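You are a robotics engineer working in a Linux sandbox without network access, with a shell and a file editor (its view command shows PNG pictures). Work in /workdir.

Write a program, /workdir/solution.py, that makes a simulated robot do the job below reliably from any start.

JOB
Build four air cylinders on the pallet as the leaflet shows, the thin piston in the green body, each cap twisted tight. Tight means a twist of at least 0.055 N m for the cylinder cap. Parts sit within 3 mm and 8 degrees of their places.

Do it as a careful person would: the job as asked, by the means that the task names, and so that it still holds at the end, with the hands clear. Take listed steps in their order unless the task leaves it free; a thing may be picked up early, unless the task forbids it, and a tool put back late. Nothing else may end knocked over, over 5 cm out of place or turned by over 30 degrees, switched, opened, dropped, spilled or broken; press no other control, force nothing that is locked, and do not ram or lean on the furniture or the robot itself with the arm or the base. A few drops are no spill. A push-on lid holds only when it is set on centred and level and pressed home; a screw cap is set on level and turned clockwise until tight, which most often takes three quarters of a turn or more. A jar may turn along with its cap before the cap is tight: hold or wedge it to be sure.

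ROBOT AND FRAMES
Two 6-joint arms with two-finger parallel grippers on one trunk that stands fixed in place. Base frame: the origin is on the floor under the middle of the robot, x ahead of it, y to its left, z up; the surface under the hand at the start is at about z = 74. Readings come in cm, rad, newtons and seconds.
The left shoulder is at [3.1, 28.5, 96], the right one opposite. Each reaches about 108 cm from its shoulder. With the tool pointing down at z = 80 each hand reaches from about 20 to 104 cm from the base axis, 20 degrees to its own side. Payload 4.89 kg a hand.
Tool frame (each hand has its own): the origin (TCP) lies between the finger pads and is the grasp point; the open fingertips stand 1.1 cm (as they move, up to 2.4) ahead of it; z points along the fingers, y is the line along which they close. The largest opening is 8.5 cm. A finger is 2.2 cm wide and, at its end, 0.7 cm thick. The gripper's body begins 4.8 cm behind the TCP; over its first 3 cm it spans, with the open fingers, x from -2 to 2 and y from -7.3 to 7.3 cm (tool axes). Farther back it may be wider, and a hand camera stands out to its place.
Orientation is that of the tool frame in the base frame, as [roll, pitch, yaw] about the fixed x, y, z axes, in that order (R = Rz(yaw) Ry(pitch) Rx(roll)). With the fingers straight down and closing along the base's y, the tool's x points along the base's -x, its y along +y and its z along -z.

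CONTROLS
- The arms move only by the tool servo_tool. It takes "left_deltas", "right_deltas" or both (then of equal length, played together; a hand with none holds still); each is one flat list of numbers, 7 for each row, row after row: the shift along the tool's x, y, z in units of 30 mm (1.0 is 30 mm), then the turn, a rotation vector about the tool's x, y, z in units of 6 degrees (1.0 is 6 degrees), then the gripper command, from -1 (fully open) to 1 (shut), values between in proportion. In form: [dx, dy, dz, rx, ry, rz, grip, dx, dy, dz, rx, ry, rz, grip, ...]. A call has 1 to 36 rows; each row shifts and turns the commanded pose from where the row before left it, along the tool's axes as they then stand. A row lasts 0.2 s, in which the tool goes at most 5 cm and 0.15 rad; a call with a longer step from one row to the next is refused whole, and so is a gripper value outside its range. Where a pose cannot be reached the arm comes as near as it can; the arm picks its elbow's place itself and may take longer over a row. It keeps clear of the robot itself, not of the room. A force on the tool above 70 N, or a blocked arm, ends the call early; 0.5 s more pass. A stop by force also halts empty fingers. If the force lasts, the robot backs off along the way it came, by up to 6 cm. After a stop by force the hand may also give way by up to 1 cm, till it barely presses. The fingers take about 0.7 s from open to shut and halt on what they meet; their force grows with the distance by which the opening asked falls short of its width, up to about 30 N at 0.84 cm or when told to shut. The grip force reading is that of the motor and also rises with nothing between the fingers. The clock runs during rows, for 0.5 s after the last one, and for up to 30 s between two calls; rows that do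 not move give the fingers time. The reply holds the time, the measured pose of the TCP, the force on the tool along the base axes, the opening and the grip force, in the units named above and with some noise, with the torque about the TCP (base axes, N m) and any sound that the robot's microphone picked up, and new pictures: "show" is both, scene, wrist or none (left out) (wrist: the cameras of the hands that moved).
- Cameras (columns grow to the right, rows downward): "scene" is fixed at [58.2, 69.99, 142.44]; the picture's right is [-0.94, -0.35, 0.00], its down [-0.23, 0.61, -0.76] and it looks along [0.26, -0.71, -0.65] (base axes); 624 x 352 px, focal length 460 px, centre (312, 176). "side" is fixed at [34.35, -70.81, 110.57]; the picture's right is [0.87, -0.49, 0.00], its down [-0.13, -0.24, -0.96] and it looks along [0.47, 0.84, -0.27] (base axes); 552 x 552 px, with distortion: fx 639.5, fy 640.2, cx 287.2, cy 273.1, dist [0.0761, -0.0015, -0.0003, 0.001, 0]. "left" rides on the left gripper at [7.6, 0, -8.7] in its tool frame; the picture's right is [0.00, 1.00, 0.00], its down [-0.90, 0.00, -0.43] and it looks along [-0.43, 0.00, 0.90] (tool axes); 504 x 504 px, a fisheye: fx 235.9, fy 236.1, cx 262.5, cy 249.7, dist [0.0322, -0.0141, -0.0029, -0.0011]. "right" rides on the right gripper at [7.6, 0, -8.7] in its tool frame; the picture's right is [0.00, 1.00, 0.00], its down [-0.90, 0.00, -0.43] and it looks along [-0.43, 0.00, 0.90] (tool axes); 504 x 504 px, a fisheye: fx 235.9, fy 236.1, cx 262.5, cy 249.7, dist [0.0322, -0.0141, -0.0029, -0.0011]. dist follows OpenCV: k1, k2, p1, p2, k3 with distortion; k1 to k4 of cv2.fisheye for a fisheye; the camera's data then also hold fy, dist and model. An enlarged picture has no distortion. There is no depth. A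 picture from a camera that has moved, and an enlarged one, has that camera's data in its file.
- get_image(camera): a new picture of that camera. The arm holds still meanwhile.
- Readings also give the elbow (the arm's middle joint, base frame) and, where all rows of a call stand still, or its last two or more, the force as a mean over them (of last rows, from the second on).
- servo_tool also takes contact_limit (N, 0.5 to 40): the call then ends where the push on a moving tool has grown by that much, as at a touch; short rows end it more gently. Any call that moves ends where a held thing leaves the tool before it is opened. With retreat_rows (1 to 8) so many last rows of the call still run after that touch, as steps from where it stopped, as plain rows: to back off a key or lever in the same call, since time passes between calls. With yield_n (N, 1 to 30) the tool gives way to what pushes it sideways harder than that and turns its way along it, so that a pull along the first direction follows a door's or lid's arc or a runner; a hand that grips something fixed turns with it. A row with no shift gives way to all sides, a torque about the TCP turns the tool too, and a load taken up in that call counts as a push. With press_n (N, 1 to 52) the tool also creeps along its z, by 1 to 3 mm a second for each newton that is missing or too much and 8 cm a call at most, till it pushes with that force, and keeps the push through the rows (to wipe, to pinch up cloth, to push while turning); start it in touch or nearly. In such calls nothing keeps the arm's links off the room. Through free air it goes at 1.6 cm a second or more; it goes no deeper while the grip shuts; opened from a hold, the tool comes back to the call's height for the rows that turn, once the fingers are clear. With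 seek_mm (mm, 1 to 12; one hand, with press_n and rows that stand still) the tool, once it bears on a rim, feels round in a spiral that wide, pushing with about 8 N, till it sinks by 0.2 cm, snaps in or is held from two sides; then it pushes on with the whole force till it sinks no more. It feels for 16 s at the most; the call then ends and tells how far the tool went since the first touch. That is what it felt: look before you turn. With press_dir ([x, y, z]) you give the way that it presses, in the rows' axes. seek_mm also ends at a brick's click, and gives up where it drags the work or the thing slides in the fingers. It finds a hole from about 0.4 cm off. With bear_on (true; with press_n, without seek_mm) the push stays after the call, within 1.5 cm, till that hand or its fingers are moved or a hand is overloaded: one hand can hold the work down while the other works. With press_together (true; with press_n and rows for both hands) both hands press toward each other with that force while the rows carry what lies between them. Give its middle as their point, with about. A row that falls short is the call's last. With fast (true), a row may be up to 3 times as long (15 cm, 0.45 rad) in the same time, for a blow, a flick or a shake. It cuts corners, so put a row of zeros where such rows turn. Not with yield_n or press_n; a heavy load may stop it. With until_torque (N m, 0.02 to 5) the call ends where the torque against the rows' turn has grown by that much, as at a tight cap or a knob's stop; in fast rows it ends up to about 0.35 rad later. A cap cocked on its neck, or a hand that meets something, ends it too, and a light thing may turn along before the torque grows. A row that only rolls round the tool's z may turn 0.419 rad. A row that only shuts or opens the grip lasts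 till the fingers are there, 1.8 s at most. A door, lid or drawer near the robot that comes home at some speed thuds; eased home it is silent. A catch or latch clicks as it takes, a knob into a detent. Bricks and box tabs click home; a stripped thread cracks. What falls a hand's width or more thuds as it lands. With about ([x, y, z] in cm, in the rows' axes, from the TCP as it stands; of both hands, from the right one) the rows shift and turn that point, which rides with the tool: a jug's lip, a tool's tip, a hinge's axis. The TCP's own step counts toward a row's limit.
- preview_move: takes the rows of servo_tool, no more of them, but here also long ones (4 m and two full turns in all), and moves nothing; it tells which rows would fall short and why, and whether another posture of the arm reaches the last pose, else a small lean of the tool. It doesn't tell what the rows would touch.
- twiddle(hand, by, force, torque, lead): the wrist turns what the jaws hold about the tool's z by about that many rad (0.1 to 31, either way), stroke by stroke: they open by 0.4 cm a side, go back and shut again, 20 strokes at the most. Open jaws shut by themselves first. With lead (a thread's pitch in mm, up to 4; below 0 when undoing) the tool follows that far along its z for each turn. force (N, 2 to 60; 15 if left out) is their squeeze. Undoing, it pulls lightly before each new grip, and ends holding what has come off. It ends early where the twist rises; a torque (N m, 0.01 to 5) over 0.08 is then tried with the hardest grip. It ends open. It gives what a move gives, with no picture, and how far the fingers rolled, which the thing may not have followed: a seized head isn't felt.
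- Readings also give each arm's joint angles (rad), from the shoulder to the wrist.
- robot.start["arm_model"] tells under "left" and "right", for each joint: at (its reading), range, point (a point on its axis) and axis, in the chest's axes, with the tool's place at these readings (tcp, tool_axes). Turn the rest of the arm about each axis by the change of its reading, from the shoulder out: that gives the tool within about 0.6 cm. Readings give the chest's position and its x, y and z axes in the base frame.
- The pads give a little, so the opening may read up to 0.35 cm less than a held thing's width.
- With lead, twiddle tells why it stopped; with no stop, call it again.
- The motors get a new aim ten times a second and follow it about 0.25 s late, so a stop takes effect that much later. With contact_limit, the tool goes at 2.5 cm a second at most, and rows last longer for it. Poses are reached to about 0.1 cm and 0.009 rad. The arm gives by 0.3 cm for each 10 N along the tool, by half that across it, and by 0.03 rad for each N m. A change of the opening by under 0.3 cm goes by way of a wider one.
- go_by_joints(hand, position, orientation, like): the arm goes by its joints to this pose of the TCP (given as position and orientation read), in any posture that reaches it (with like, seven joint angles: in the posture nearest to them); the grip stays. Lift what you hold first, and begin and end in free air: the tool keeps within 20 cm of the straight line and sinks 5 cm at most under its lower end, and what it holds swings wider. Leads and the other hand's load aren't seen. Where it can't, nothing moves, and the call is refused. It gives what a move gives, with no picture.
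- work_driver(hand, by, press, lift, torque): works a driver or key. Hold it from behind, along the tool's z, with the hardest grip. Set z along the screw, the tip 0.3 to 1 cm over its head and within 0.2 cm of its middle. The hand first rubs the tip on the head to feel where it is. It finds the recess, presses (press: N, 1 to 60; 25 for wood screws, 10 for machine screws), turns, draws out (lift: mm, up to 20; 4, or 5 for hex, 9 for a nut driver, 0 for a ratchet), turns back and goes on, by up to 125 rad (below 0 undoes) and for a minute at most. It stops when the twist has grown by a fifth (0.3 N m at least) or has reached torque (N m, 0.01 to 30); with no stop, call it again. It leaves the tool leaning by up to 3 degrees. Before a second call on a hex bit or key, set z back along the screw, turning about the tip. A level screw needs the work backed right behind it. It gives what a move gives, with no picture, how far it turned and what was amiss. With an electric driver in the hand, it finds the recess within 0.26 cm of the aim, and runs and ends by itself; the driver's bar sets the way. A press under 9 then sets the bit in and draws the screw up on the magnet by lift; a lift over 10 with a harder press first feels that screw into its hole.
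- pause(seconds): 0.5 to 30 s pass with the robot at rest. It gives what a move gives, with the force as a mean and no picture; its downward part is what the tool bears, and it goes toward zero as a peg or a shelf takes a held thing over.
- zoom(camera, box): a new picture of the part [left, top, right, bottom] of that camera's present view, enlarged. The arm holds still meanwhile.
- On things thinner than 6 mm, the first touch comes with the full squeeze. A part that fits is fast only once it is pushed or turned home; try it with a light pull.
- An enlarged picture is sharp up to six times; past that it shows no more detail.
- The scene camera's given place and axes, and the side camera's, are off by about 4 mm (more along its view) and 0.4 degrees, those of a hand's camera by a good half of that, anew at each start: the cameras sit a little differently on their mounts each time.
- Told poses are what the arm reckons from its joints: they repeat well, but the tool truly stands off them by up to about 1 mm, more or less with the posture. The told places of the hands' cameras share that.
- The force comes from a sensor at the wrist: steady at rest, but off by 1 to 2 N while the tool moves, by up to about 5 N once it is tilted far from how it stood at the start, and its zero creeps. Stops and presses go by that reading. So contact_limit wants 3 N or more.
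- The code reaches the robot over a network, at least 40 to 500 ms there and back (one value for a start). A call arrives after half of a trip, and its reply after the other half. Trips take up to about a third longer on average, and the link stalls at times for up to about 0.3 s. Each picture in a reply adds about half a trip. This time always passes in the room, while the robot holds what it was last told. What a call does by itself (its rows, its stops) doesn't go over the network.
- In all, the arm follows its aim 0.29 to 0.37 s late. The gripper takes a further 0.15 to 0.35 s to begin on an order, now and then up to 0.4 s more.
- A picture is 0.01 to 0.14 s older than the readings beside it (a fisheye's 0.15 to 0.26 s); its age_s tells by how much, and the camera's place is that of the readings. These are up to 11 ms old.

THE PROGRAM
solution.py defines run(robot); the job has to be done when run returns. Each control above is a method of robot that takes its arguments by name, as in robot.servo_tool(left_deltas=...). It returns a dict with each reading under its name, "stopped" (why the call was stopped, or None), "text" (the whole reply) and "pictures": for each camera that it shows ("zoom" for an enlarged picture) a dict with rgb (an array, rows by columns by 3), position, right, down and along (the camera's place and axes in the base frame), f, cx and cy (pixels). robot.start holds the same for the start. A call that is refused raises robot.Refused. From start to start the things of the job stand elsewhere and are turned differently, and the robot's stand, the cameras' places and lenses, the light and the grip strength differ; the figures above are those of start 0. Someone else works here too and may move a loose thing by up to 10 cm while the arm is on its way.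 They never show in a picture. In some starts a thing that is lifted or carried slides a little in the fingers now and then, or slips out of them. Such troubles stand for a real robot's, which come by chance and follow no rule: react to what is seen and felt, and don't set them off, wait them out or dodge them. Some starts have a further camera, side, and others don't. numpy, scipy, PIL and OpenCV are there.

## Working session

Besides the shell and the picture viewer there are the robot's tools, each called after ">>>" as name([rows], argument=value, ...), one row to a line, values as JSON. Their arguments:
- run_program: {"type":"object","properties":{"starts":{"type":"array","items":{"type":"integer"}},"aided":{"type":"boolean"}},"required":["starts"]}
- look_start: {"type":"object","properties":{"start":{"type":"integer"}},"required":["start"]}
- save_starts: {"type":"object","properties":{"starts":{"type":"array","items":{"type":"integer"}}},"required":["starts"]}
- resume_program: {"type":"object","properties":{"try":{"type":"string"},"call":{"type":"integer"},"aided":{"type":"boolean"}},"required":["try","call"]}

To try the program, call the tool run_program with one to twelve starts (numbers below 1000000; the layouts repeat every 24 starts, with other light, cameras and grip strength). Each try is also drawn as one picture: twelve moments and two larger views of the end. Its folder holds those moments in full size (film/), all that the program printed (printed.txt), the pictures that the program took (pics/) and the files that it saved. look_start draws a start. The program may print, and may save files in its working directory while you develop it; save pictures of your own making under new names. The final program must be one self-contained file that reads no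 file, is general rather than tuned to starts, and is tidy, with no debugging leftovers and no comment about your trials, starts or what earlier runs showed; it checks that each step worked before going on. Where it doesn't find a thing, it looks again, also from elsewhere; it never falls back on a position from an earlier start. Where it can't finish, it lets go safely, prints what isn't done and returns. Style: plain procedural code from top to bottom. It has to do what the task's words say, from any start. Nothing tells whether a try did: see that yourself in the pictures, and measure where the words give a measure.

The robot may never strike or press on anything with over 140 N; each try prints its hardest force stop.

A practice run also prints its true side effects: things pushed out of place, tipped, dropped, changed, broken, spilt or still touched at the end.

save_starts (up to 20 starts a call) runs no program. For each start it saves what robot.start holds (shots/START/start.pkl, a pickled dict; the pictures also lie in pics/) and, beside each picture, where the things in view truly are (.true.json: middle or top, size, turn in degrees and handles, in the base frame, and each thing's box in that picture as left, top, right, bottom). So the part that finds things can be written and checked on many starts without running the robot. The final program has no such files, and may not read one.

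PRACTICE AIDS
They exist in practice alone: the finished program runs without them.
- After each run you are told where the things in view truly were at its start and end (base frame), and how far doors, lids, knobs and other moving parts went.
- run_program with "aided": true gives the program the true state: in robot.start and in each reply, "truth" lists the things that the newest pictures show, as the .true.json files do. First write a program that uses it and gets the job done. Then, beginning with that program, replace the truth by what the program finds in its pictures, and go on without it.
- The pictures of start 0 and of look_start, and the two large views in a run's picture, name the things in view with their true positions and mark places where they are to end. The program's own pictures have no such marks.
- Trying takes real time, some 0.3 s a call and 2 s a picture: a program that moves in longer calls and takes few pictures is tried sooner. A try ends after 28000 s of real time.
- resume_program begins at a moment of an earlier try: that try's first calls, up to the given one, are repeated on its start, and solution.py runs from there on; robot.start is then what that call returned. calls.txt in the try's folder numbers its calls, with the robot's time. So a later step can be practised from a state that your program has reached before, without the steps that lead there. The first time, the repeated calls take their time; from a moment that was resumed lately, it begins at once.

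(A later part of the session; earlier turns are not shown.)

View /workdir/m.png

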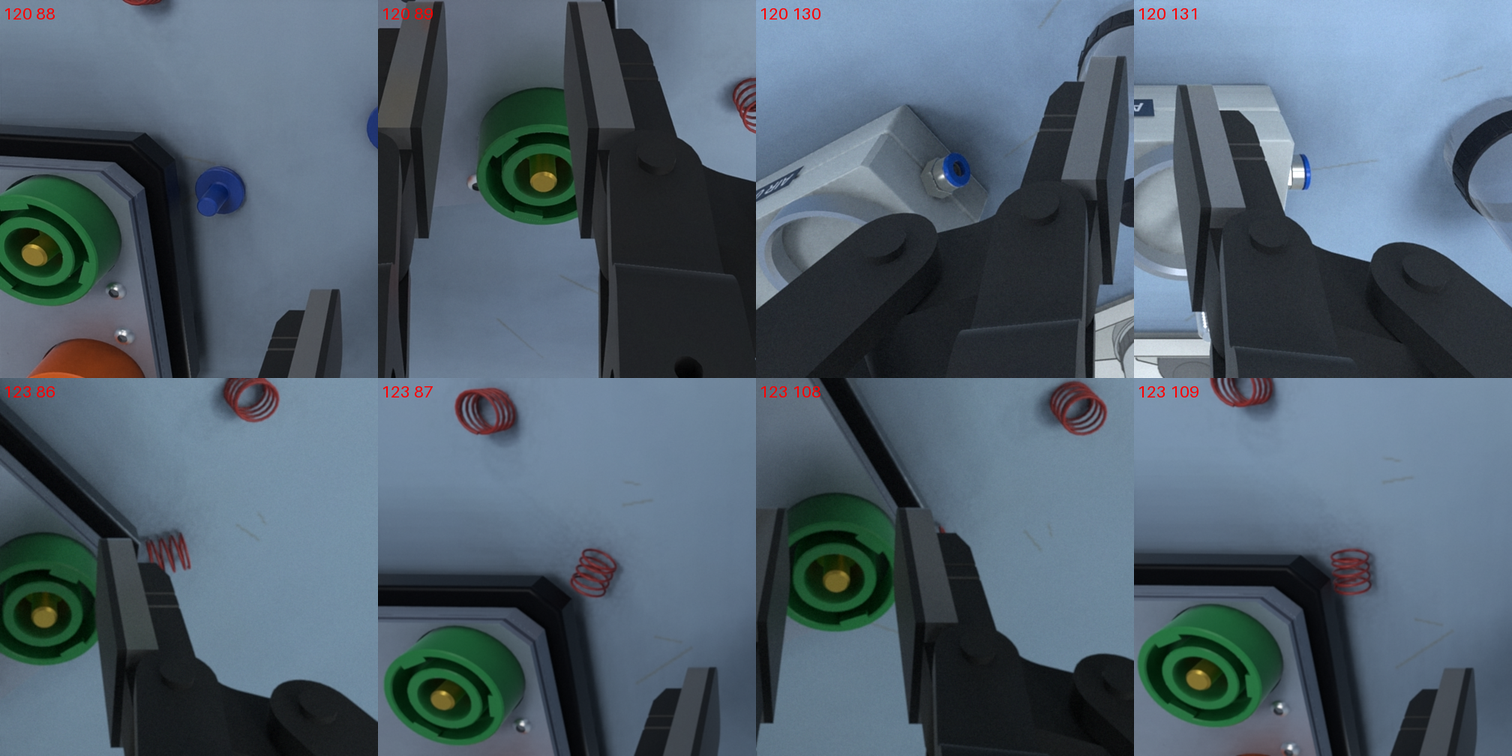

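```bash
cd /workdir; ls; ls dev; wc -l dev/p*.py
```

```text
dev
dev_bak1
dev_bak2
ev.sh
m.png
m2.png
mont.py
pics
pr.sh
rec.sh
runs
shots
solution.py
start0
truth.py
X.npy
c1.py
c2.py
cache_10.pkl
cache_11.pkl
cache_2.pkl
cache_24.pkl
cache_25.pkl
cache_27.pkl
cache_28.pkl
cache_29.pkl
cache_31.pkl
cache_32.pkl
cache_33.pkl
cache_6.pkl
dbg.py
e1.py
e10.py
e11.py
e12.py
e13.py
e14.py
e15.py
e16.py
e17.py
e18.py
e19.py
e2.py
e20.py
e3.py
e4.py
e5.py
e6.py
e7.py
e8.py
e9.py
ed.py
f1.py
f2.py
final.py
fingcal.pkl
lib0.py
mk.sh
mk2.sh
o1.py
off.py
p0_head.py
p1_vision.py
p2_models.py
p3_motion.py
p4_survey.py
p5_plan.py
p6_steps.py
p7_run.py
rollcal.pkl
rollcal_t.pkl
show.py
stats.py
t1.py
t10.py
t11.py
t12.py
t13.py
t14.py
t15.py
t16.py
t17.py
t18.py
t19.py
t2.py
t20.py
t21.py
t22.py
t23.py
t24.py
t25.py
t26.py
t27.py
t28.py
t3.py
t4.py
t5.py
t6.py
t7.py
t8.py
t9.py
vis0.py
x.py
   78 dev/p0_head.py
  172 dev/p1_vision.py
  179 dev/p2_models.py
  149 dev/p3_motion.py
  171 dev/p4_survey.py
  202 dev/p5_plan.py
  393 dev/p6_steps.py
   40 dev/p7_run.py
 1384 total
```

```bash
cd /workdir; cat dev/p0_head.py dev/p1*.py dev/p2*.py
```

```text
"""Build four air cylinders on the pallet: bodies, pistons, springs, then caps, each cap twisted tight.

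The hand cameras are calibrated on the fingers and then survey the table. Each part is found by its colour, measured
by fitting a model of its edges, and measured again in the fingers, together with the opening that is to take it.
After any trouble the table is surveyed anew and the step is repeated. Lengths are in cm, in the base frame.
"""
from itertools import product

import cv2
import numpy as np
from scipy import ndimage
from scipy.spatial.transform import Rotation

UP = np.array([0.0, 0.0, 1.0])
TABLE = 74.0
CAMERA_PLACE = np.array([7.6, 0.0, -8.7])
CAMERA_AXES = np.array([[0, -0.9029, -0.4299], [1, 0, 0], [0, -0.4299, 0.9029]])
EDGE_TRUST = 0.1
CHANNELS = {"grey": lambda r, g, b: (r + g + b) / 3,
            "orange": lambda r, g, b: np.minimum(r - b, 1.5 * (r - g)),
            "green": lambda r, g, b: np.minimum(g - r, 2 * (g - b)),
            "blue": lambda r, g, b: b - g,
            "yellow": lambda r, g, b: np.minimum(g - b, r - b) - np.maximum(r - g, 0) / 2,
            "red": lambda r, g, b: r - g + 2 * np.minimum(b - g, 0),
            "pale": lambda r, g, b: 2 * np.minimum(np.minimum(r, g), b) - np.maximum(np.maximum(r, g), b)}
LEAST_TINT = {"orange": 0.5, "green": 0.25, "blue": 0.38, "yellow": 0.1, "red": -0.05, "pale": 0.1}

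# Each kind of part: height and radius (cm), and the channel in which it stands out.
PARTS = {"orange body": (2.5, 2.0, "orange"), "green body": (2.26, 2.0, "green"), "cap": (0.8, 2.0, "yellow"),
         "silver body": (2.5, 2.0, "pale"), "wide piston": (2.1, 0.98, "blue"), "thin piston": (2.1, 0.79, "yellow"),
         "spring": (1.45, 0.735, "red")}
ROD = 0.385
UPRIGHT = (1, 1, 0.01, 1e-4, 1e-4)
POCKET_RADIUS = 2.07
PALLET_TOP = 78.04
POCKET_DEPTH = 0.62
LABEL = (4.6, 0.25, 0.65, 2.6)

# The leaflet's arrangement, in the pallet's frame: x toward the label, y to the left of that.
POCKETS = [((3.315, 5.78), ("orange body", "wide piston", "spring", "cap")),
           ((3.315, -5.78), ("silver body", "wide piston", "spring", "cap")),
           ((-3.315, 5.78), ("green body", "thin piston", "spring", "cap")),
           ((-3.315, -5.78), ("orange body", "wide piston", "spring", "cap"))]

# How each family is gripped (cm): its width there, and how far under its top the fingertips reach.
GRIPS = {"body": (4.0, 1.15), "piston": (0.77, 0.6), "spring": (1.47, 0.5), "cap": (4.0, 0.38)}
LEAST_SHARE = {"body": 0.45, "piston": 0.55, "spring": 0.42, "cap": 0.4}
CAP_SKIRT = 0.37
CAP_RISE = 0.43
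BORE_FLOOR = 0.27
PISTON_HEAD = 0.42
TWIST = 0.075
GIVE = np.array([0.015, 0.015, 0.03])

SIDES = {"left": 1, "right": -1}
STRETCH = 81.2
# The hand and the obstacles are taken as larger than they are, so a little overlap is still tried, with care.
LEAST_ROOM = -1.2
CARRY_HEIGHT = 87.5
HOVER = 3.5
# The gripper's body, camera and last wrist joint as spheres in the tool frame: x, y, z, radius.
HAND_BODY = [(0, 0, -7.5, 2.7), (0, 0, -11.5, 4.3), (0, 0, -15, 4.3), (0, 0, -19, 4.3), (0, 0, -24.2, 5.0),
             (7.6, 0, -9.5, 2.8), (5, 0, -11.5, 2.5), (-4, 0, -11, 2.0)]

CELL = 0.125
MAP_X, MAP_Y = np.arange(50, 118, CELL), np.arange(-56, 62, CELL)

state = {}


def unit(v):
    return v / np.maximum(np.linalg.norm(v, axis=-1, keepdims=True), 1e-9)


def family(kind):
    return kind.split()[-1]


def project(view, points):
    q = (points - view["eye"]) @ view["axes"]
    return q[..., :2] / np.maximum(q[..., 2:], 1e-3) * view["f"] + view["centre"]


def sample(image, pixels):
    """Bilinear values at pixels; those outside the picture repeat its border."""
    return ndimage.map_coordinates(image, [pixels[..., 1], pixels[..., 0]], order=1, mode="nearest")


def channel(view, name):
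    """One grey picture in which things of the named colour are bright."""
    if name not in view:
        view[name] = cv2.GaussianBlur(CHANNELS[name](*cv2.split(view["rgb"])), (0, 0), 0.7)
    return view[name]


def image_normals(view, points, along, outward):
    """Pixels of edge points and the unit normals there, pointing to the edge's outer side."""
    pixels = project(view, points)
    t = project(view, points + 0.01 * along) - pixels
    n = unit(t[:, ::-1] * [-1, 1])
    side = np.sum((project(view, points + 0.01 * outward) - pixels) * n, axis=1)
    return pixels, n * np.where(side < 0, -1, 1)[:, None]


def placed(view, model, position, axes):
    """A model's visible edges at a pose: channel, points in its own frame, pixels and normals."""
    for name, points, along, outward in model(view, axes.T @ (view["eye"] - position)):
        pixels, normals = image_normals(view, position + points @ axes.T, along @ axes.T, outward @ axes.T)
        seen = sample(view["hidden"], pixels) == 0 if "hidden" in view else slice(None)
        yield name, points[seen], pixels[seen], normals[seen]


def edge_scores(view, model, position, axes, shifts, step):
    """For positions shifted on a grid, how well the model's edges lie on the picture's."""
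    blur = max(1.0, 0.45 * step * view["f"] / np.linalg.norm(view["eye"] - position))
    blur, total, count = round(blur, 1), np.zeros(len(shifts)), 0
    for name, points, _, normals in placed(view, model, position, axes):
        if (name, blur) not in view:
            smooth = cv2.GaussianBlur(channel(view, name), (0, 0), blur)
            g = np.dstack(np.gradient(smooth)[::-1]) * blur
            view[name, blur] = np.pad(g / (np.linalg.norm(g, axis=2, keepdims=True) + 2.0), ((1, 1), (1, 1), (0, 0)))
        g = view[name, blur]
        pixels = project(view, (position + points[::2] @ axes.T) + shifts[:, None])
        u = np.clip(np.rint(pixels).astype(int) + 1, 0, np.array(g.shape[1::-1]) - 1)
        total -= np.sum(g[u[..., 1], u[..., 0]] * normals[::2], axis=(1, 2))
        count += len(points[::2])
    return total / max(count, 1)


def best_shift(view, model, position, axes, shifts, step):
    scores = edge_scores(view, model, position, axes, shifts, step)
    return position + shifts[np.argmax(scores)], scores.max()


def find_edges(image, pixels, normals, reach):
    """Along each normal, the steepest fall within reach: its offset in pixels and its strength."""
    t = np.arange(-reach - 3, reach + 3.01, 0.5)
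    profiles = sample(image, pixels[:, None] + t[None, :, None] * normals[:, None])
    fall = -2 * ndimage.gaussian_filter1d(profiles, 1.6, axis=1, order=1, mode="nearest")[:, 5:-5]
    t = t[5:-5]
    peak = (fall[:, 1:-1] >= fall[:, :-2]) & (fall[:, 1:-1] > fall[:, 2:])
    k = np.argmax(np.where(peak, fall[:, 1:-1] * (1 - 0.5 * (t[1:-1] / reach) ** 2), -1), axis=1) + 1
    i = np.arange(len(pixels))
    a, b, c = fall[i, k - 1], fall[i, k], fall[i, k + 1]
    offset = t[k] + 0.25 * np.clip((a - c) / np.minimum(a - 2 * b + c, -1e-9), -1, 1)
    inside = np.all((pixels > 2) & (pixels < np.array(image.shape[::-1]) - 3), axis=1)
    return offset, np.where(peak[i, k - 1] & inside, b, 0)


def fit_model(views, model, position, axes, spread, reaches=(7, 4, 2.5, 2)):
    """Refine a pose until the model's edges lie on the pictures' edges.

    spread: how far the pose may be off, as three shifts (cm) and three turns (rad) in the base axes.
    Returns the pose and the share of the edges that was found.
    """
    spread = np.array(spread, float)
    total = np.zeros(6)
    for reach in reaches:
        rows, offsets, weights = [], [], []
        for view in views:
            for name, points, pixels, normals in placed(view, model, position, axes):
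                offset, strength = find_edges(channel(view, name), pixels, normals, reach)
                arms = points @ axes.T
                moves = [e + 0 * arms for e in np.eye(3)] + [np.cross(e, arms) for e in np.eye(3)]
                rows.append(np.column_stack([
                    np.sum((project(view, position + arms + 1e-4 * m) - pixels) * normals, axis=1) / 1e-4
                    for m in moves]))
                offsets.append(offset)
                weights.append(np.clip(strength / 2.5 - 0.2, 0, 1))
        rows, offsets, weights = np.vstack(rows), np.concatenate(offsets), np.concatenate(weights)
        step = np.zeros(6)
        for scale in np.geomspace(reach, reach / 4, 6):
            w = weights / (1 + ((offsets - rows @ step) / scale) ** 2) ** 2 * EDGE_TRUST
            step = np.linalg.solve(rows.T @ (rows * w[:, None]) + np.diag(spread ** -2.0),
                                   rows.T @ (w * offsets) - total / spread ** 2)
        total += step
        position = position + step[:3]
        axes = Rotation.from_rotvec(step[3:]).as_matrix() @ axes
    tolerance = max(1.3, 0.02 * views[0]["f"] / np.linalg.norm(views[0]["eye"] - position))
    found = (np.abs(offsets - rows @ step) < tolerance) & (weights > 0.15)
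    return position, axes, float(np.sum(found) / max(len(found), 20))


def ring(name, radius, height, sign=1, eye=None, side=0, count=72):
    """A level circle, bright inside (sign 1) or outside; side 1 keeps the arc that faces the eye, -1 the rest."""
    a = np.arange(count) * 2 * np.pi / count
    out = np.column_stack([np.cos(a), np.sin(a), 0 * a])
    if side:
        out = out[side * (out @ eye - radius) > 0]
    return name, out * radius + [0, 0, height], np.cross(UP, out), out * sign


def flanks(name, radius, low, high, eye, count=10):
    """The two straight lines of an upright cylinder's outline."""
    reach = np.hypot(eye[0], eye[1])
    count = count if reach > radius + 2 else 0
    half = np.arccos(min(1.0, radius / reach))
    a = np.arctan2(eye[1], eye[0]) + np.repeat([-half, half], count)
    out = np.column_stack([np.cos(a), np.sin(a), 0 * a])
    return name, out * radius + np.outer(np.tile(np.linspace(low, high, count), 2), UP), UP + 0 * out, out


def tip_depth(gap):
    """How far the fingertips stand ahead of the TCP at an opening."""
    return np.sqrt(5.7 ** 2 - (gap / 2 - 0.58) ** 2) - 3.27


def finger_model(view, eye):
    """The edges of the two finger pads in the tool frame, at the opening of that view."""
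    inner, base = view["gap"] / 2 + 0.004, tip_depth(view["gap"]) - 3.70
    edges = []
    for s in (-1, 1):
        for x, y, z, outward in ((1.095, 0.159, np.linspace(0.2, 3.0, 20), (0, -s, 0)),
                                 (1.095, 0.666, np.linspace(0.2, 2.3, 20), (0, s, 0)),
                                 (-1.095, 0.0, np.linspace(0.3, 3.0, 20), (0, s, 0)),
                                 (1.095, np.linspace(0.25, 0.6, 8), 0.0, (0, 0, -1)),
                                 (1.095, np.linspace(0.05, 0.6, 10), 3.381, (0, 0, -1))):
            points = np.column_stack(np.broadcast_arrays(x, s * (inner + y), base + z))
            outward = outward + 0 * points
            edges.append(("grey", points, np.cross(outward, [1, 0, 0]), outward))
    return edges


def grid(step, *ranges):
    """Shifts on a grid that reaches so far along x, y and z."""
    lines = [np.arange(-np.floor(r / step), np.floor(r / step) + 1) * step for r in ranges]
    return np.stack(np.meshgrid(*lines), axis=-1).reshape(-1, 3)


def mount_from_fingers(views):
    """The camera's true place and axes in the tool frame, from pictures given in that frame."""
    position, axes = np.zeros(3), np.eye(3)
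    for step, reach in ((0.12, 0.85), (0.04, 0.2)):
        position, _ = best_shift(views[0], finger_model, position, axes, grid(step, reach, reach, reach), step)
    position, axes, found = fit_model(views, finger_model, position, axes, [0.5] * 3 + [0.005] * 3, (10, 7, 4, 3, 2))
    return axes.T @ (views[0]["eye"] - position), axes.T @ views[0]["axes"], found


def finger_mask(view, position, axes, gap):
    """The part of a hand camera's picture that the fingers cover."""
    mask = np.zeros(view["rgb"].shape[:2], np.uint8)
    tip = tip_depth(gap)
    for s in (-1, 1):
        corners = np.array([[x, s * (gap / 2 + y), tip + z] for x in (-1.15, 1.15)
                            for y, z in ((-0.03, 0.03), (0.75, 0.03), (-0.03, -3.8), (2.4, -3.8), (1.6, -1.5))])
        pixels = project(view, position + corners @ axes.T)
        cv2.fillConvexPoly(mask, cv2.convexHull(np.rint(pixels).astype(np.int32)), 255)
    return mask


def body_edges(kind, eye):
    top, radius, colour = PARTS[kind]
    bore = 0.885 if kind == "green body" else 1.075
    return [ring("grey", 1.232, top - 0.03), ring("grey", 1.722, top - 0.01, -1), ring("grey", bore, top - 0.02, -1),
            ring(colour, radius, top - 0.02)]


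def piston_edges(kind, eye):
    _, radius, colour = PARTS[kind]
    name, points, along, outward = ring(colour, radius, 0.39, 1, eye, -1)
    sight = eye - points
    reach = np.clip(-np.sum(points[:, :2] * sight[:, :2], axis=1) / np.sum(sight[:, :2] ** 2, axis=1), 0,
                    1.7 / sight[:, 2])
    clear = np.linalg.norm((points + reach[:, None] * sight)[:, :2], axis=1) > ROD
    edges = [(name, points[clear], along[clear], outward[clear]), ring(colour, radius, 0.03, 1, eye, 1)]
    if np.hypot(eye[0], eye[1]) > 0.42 * eye[2]:
        edges.append(ring(colour, ROD, 2.03, 1, eye, -1, 36))
    return edges


def spring_edges(kind, eye):
    """Both sides of the coiled wire."""
    turns = np.linspace(0, 4.5, 130)
    a = 2 * np.pi * turns
    wire = np.column_stack([0.685 * np.cos(a), 0.685 * np.sin(a), np.interp(turns, [0.55, 3.95], [0.07, 1.4])])
    along = unit(np.gradient(wire, axis=0))
    across = unit(np.cross(along, eye - wire))
    return [("red", wire + 0.05 * s * across, along, s * across) for s in (-1, 1)]


def cap_edges(kind, eye):
    return [ring("yellow", 2.0, 0.76, 1, count=108), ring("yellow", 0.5, 0.78, -1, count=36)]


def part_model(kind):
    """The edges of a part that stands upright with the middle of its foot at the origin."""
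    edges = {"body": body_edges, "piston": piston_edges, "spring": spring_edges, "cap": cap_edges}[family(kind)]
    return lambda view, eye: edges(kind, eye)


def top_model(kind):
    """What shows of a piston or a spring that stands in a body."""
    if kind == "spring":
        return lambda view, eye: [(name, *(a[arrays[0][:, 2] > 1.05] for a in arrays))
                                  for name, *arrays in spring_edges(kind, eye)]
    return lambda view, eye: [ring(PARTS[kind][2], ROD - 0.02, 2.07, count=36)]


def cylinders(kind):
    """A part's outer shape as a stack of cylinders: the radius, the lower and the upper end of each."""
    height, radius, _ = PARTS[kind]
    if "piston" in kind:
        return [(radius, 0, PISTON_HEAD), (ROD, PISTON_HEAD, height)]
    return [(radius, CAP_SKIRT * (kind == "cap"), height)]


def extent(kind, direction):
    """How far a part reaches from its middle in a direction, which is given in the part's own axes."""
    across, middle = np.hypot(direction[0], direction[1]), PARTS[kind][0] / 2
    return max(radius * across + (end - middle) * direction[2] for radius, *ends in cylinders(kind) for end in ends)


def outline_model(kind):
    """The outline of a part as it is seen from any side."""
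    def model(view, eye):
        edges, colour = [], PARTS[kind][2]
        for radius, low, high in cylinders(kind):
            arcs = [ring(colour, radius - 0.01, z - 0.03 * s, 1, eye, np.sign(s * (z - eye[2])), int(45 * radius))
                    for z, s in ((low, -1), (high, 1))]
            sides = flanks(colour, radius, low + 0.05, high - 0.05, eye, int(7 * (high - low)))
            for (_, points, along, outward), end in zip((*arcs, sides), (-UP, UP, 0)):
                clear = np.ones(len(points), bool)
                for r, a, b in set(cylinders(kind)) - {(radius, low, high)}:
                    x, y, z = (points + np.arange(-2.5, 2.5, 0.07)[:, None, None] * unit(eye - points)).T
                    clear = ~np.any((np.hypot(x, y) < r) & (a < z) & (z < b), axis=1)
                edges.append((colour, points[clear], along[clear], (outward + end)[clear]))
        return edges
    return model


def attitudes(kind):
    """The axes of a part that stands, leans or lies, as far as its outline tells these apart."""
    piston = "piston" in kind
    lying = [(106 if piston else 90, heading) for heading in range(0, 360 if piston else 180, 10)]
    leaning = product((22, 45, 68) + (87, 130, 155) * piston, range(0, 360, 30))
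    return Rotation.from_euler("yz", [(0, 0), *lying, *leaning] + [(180, 0)] * piston, degrees=True).as_matrix()


def match_part(views, kind, model, axes, middles, step):
    """The best of many places for the middle of a part with these axes: its score in all views, its foot and axes."""
    feet = middles - PARTS[kind][0] / 2 * axes[:, 2]
    centre = feet.mean(axis=0)
    scores = sum(edge_scores(view, model, centre, axes, feet - centre, step) for view in views)
    return scores.max(), feet[np.argmax(scores)], axes


def contrast_at(view, points):
    grey = sample(channel(view, "grey"), project(view, points))
    return grey.std() / grey.mean()


def end_for_end(kind, foot, axes):
    """The other pose that gives a body, a spring or a cap the same outline."""
    _, low, high = cylinders(kind)[0]
    return foot + (low + high) * axes[:, 2], axes * [1, -1, -1]


def right_way_round(views, kind, foot, axes):
    """Turn a pose end for end where need be: a body's closed end and a cap's top look plain, their other ends don't."""
    _, low, high = cylinders(kind)[0]
    poses = [(foot, axes), end_for_end(kind, foot, axes)]
    level, outward = (high, 1) if kind == "cap" else (low, -1)
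    view, end = max(product(views, (0, 1)), key=lambda c: outward * unit(c[0]["eye"] - foot) @ poses[c[1]][1][:, 2])
    rings = np.array([ring("", radius, level)[1] for radius in np.arange(0.75, 1.8, 0.1)])
    pixels = project(view, poses[end][0] + rings @ poses[end][1].T)
    grey = sample(channel(view, "grey"), pixels)[:, ~sample(view["hidden"], pixels).any(axis=0)]
    ribs = np.median(np.abs(np.diff(np.log(grey + 5), axis=0)).max(axis=0)) if grey.size else 0
    note("  ribs %.3f" % ribs, end="")
    return poses[end if ribs < 0.15 else 1 - end]


def fit_fallen(views, kind, rests):
    """Find how a part lies that rests on one of many points: its foot, its axes and the share of its edges found."""
    model, reaches = outline_model(kind), (9, 6, 4, 2.5, 2)
    tries = [match_part(views, kind, model, axes, rests + extent(kind, -axes[2]) * UP, 0.25)
             for axes in attitudes(kind)]
    if kind == "spring":
        _, foot, axes = max(tries, key=lambda t: t[0])
        middles = foot + PARTS[kind][0] / 2 * axes[:, 2] + grid(0.07, 0.28, 0.28, 0.21)
        model, reaches = part_model(kind), (5, 3, 2)
        tries = [match_part(views, kind, model, axes @ turned(spin), middles, 0.07)
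                 for axes in attitudes(kind) for spin in np.arange(12) * np.pi / 6]
    fits = [fit_model(views, model, foot, axes, [0.3] * 3 + [0.2] * 3, reaches)
            for _, foot, axes in sorted(tries, key=lambda t: -t[0])[:8]]
    foot, axes, share = max(fits, key=lambda fit: fit[2])
    return *(right_way_round(views, kind, foot, axes) if family(kind) in ("body", "cap") else (foot, axes)), share


def pocket_model(view, eye):
    return [ring("grey", POCKET_RADIUS, 0, -1)]


def turned(angle):
    return Rotation.from_rotvec(angle * UP).as_matrix()


def fit_part(views, kind, position, axes, reach, spread):
    """Search a part within reach of a position, then fit it: its foot, its axes and the share found."""
    model = part_model(kind)
    spins = np.arange(16) * np.pi / 8 if kind == "spring" else [0.0]
    step = max(0.04, reach / 12)
    shifts = grid(step, reach, reach, 0)
    tries = [(*best_shift(views[0], model, position, axes @ turned(a), shifts, step), a) for a in spins]
    if step > 0.04:
        position = max(tries, key=lambda t: t[1])[0]
        return fit_part(views, kind, position, axes, min(0.4, 2.5 * step), spread)
    position, _, spin = max(tries, key=lambda t: t[1])
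    return fit_model(views, model, position, axes @ turned(spin), [*spread, 0.5 if kind == "spring" else 1e-4])


def rectangle(x, y, half_x, half_y, corner):
    """The sides of a level rectangle that is bright inside, up to so far from its corners."""
    edges = []
    for outward, half, length in (([1, 0, 0], half_x, half_y - corner), ([0, 1, 0], half_y, half_x - corner)):
        for s in (-1, 1):
            out = s * np.tile(outward, (int(6 * length) + 2, 1))
            along = np.cross(UP, out)
            points = [x, y, 0] + half * out + np.linspace(-length, length, len(out))[:, None] * along
            edges.append(("grey", points, along, out))
    return edges


def pallet_model(view, eye):
    """The pallet's top plate with its label, its middle hole and its empty pockets, from the middle of that plate."""
    name, points, along, outward = ring("grey", POCKET_RADIUS, 0, -1, count=40)
    rims = [(name, points + [*p["seat"], 0], along, outward) for p in state["pockets"] if not p["contents"]]
    return rectangle(0, 0, 5.5, 8.3, 1.3) + rectangle(*LABEL, 0.1) + [ring("grey", 0.3, 0, -1, count=16)] + rims
```

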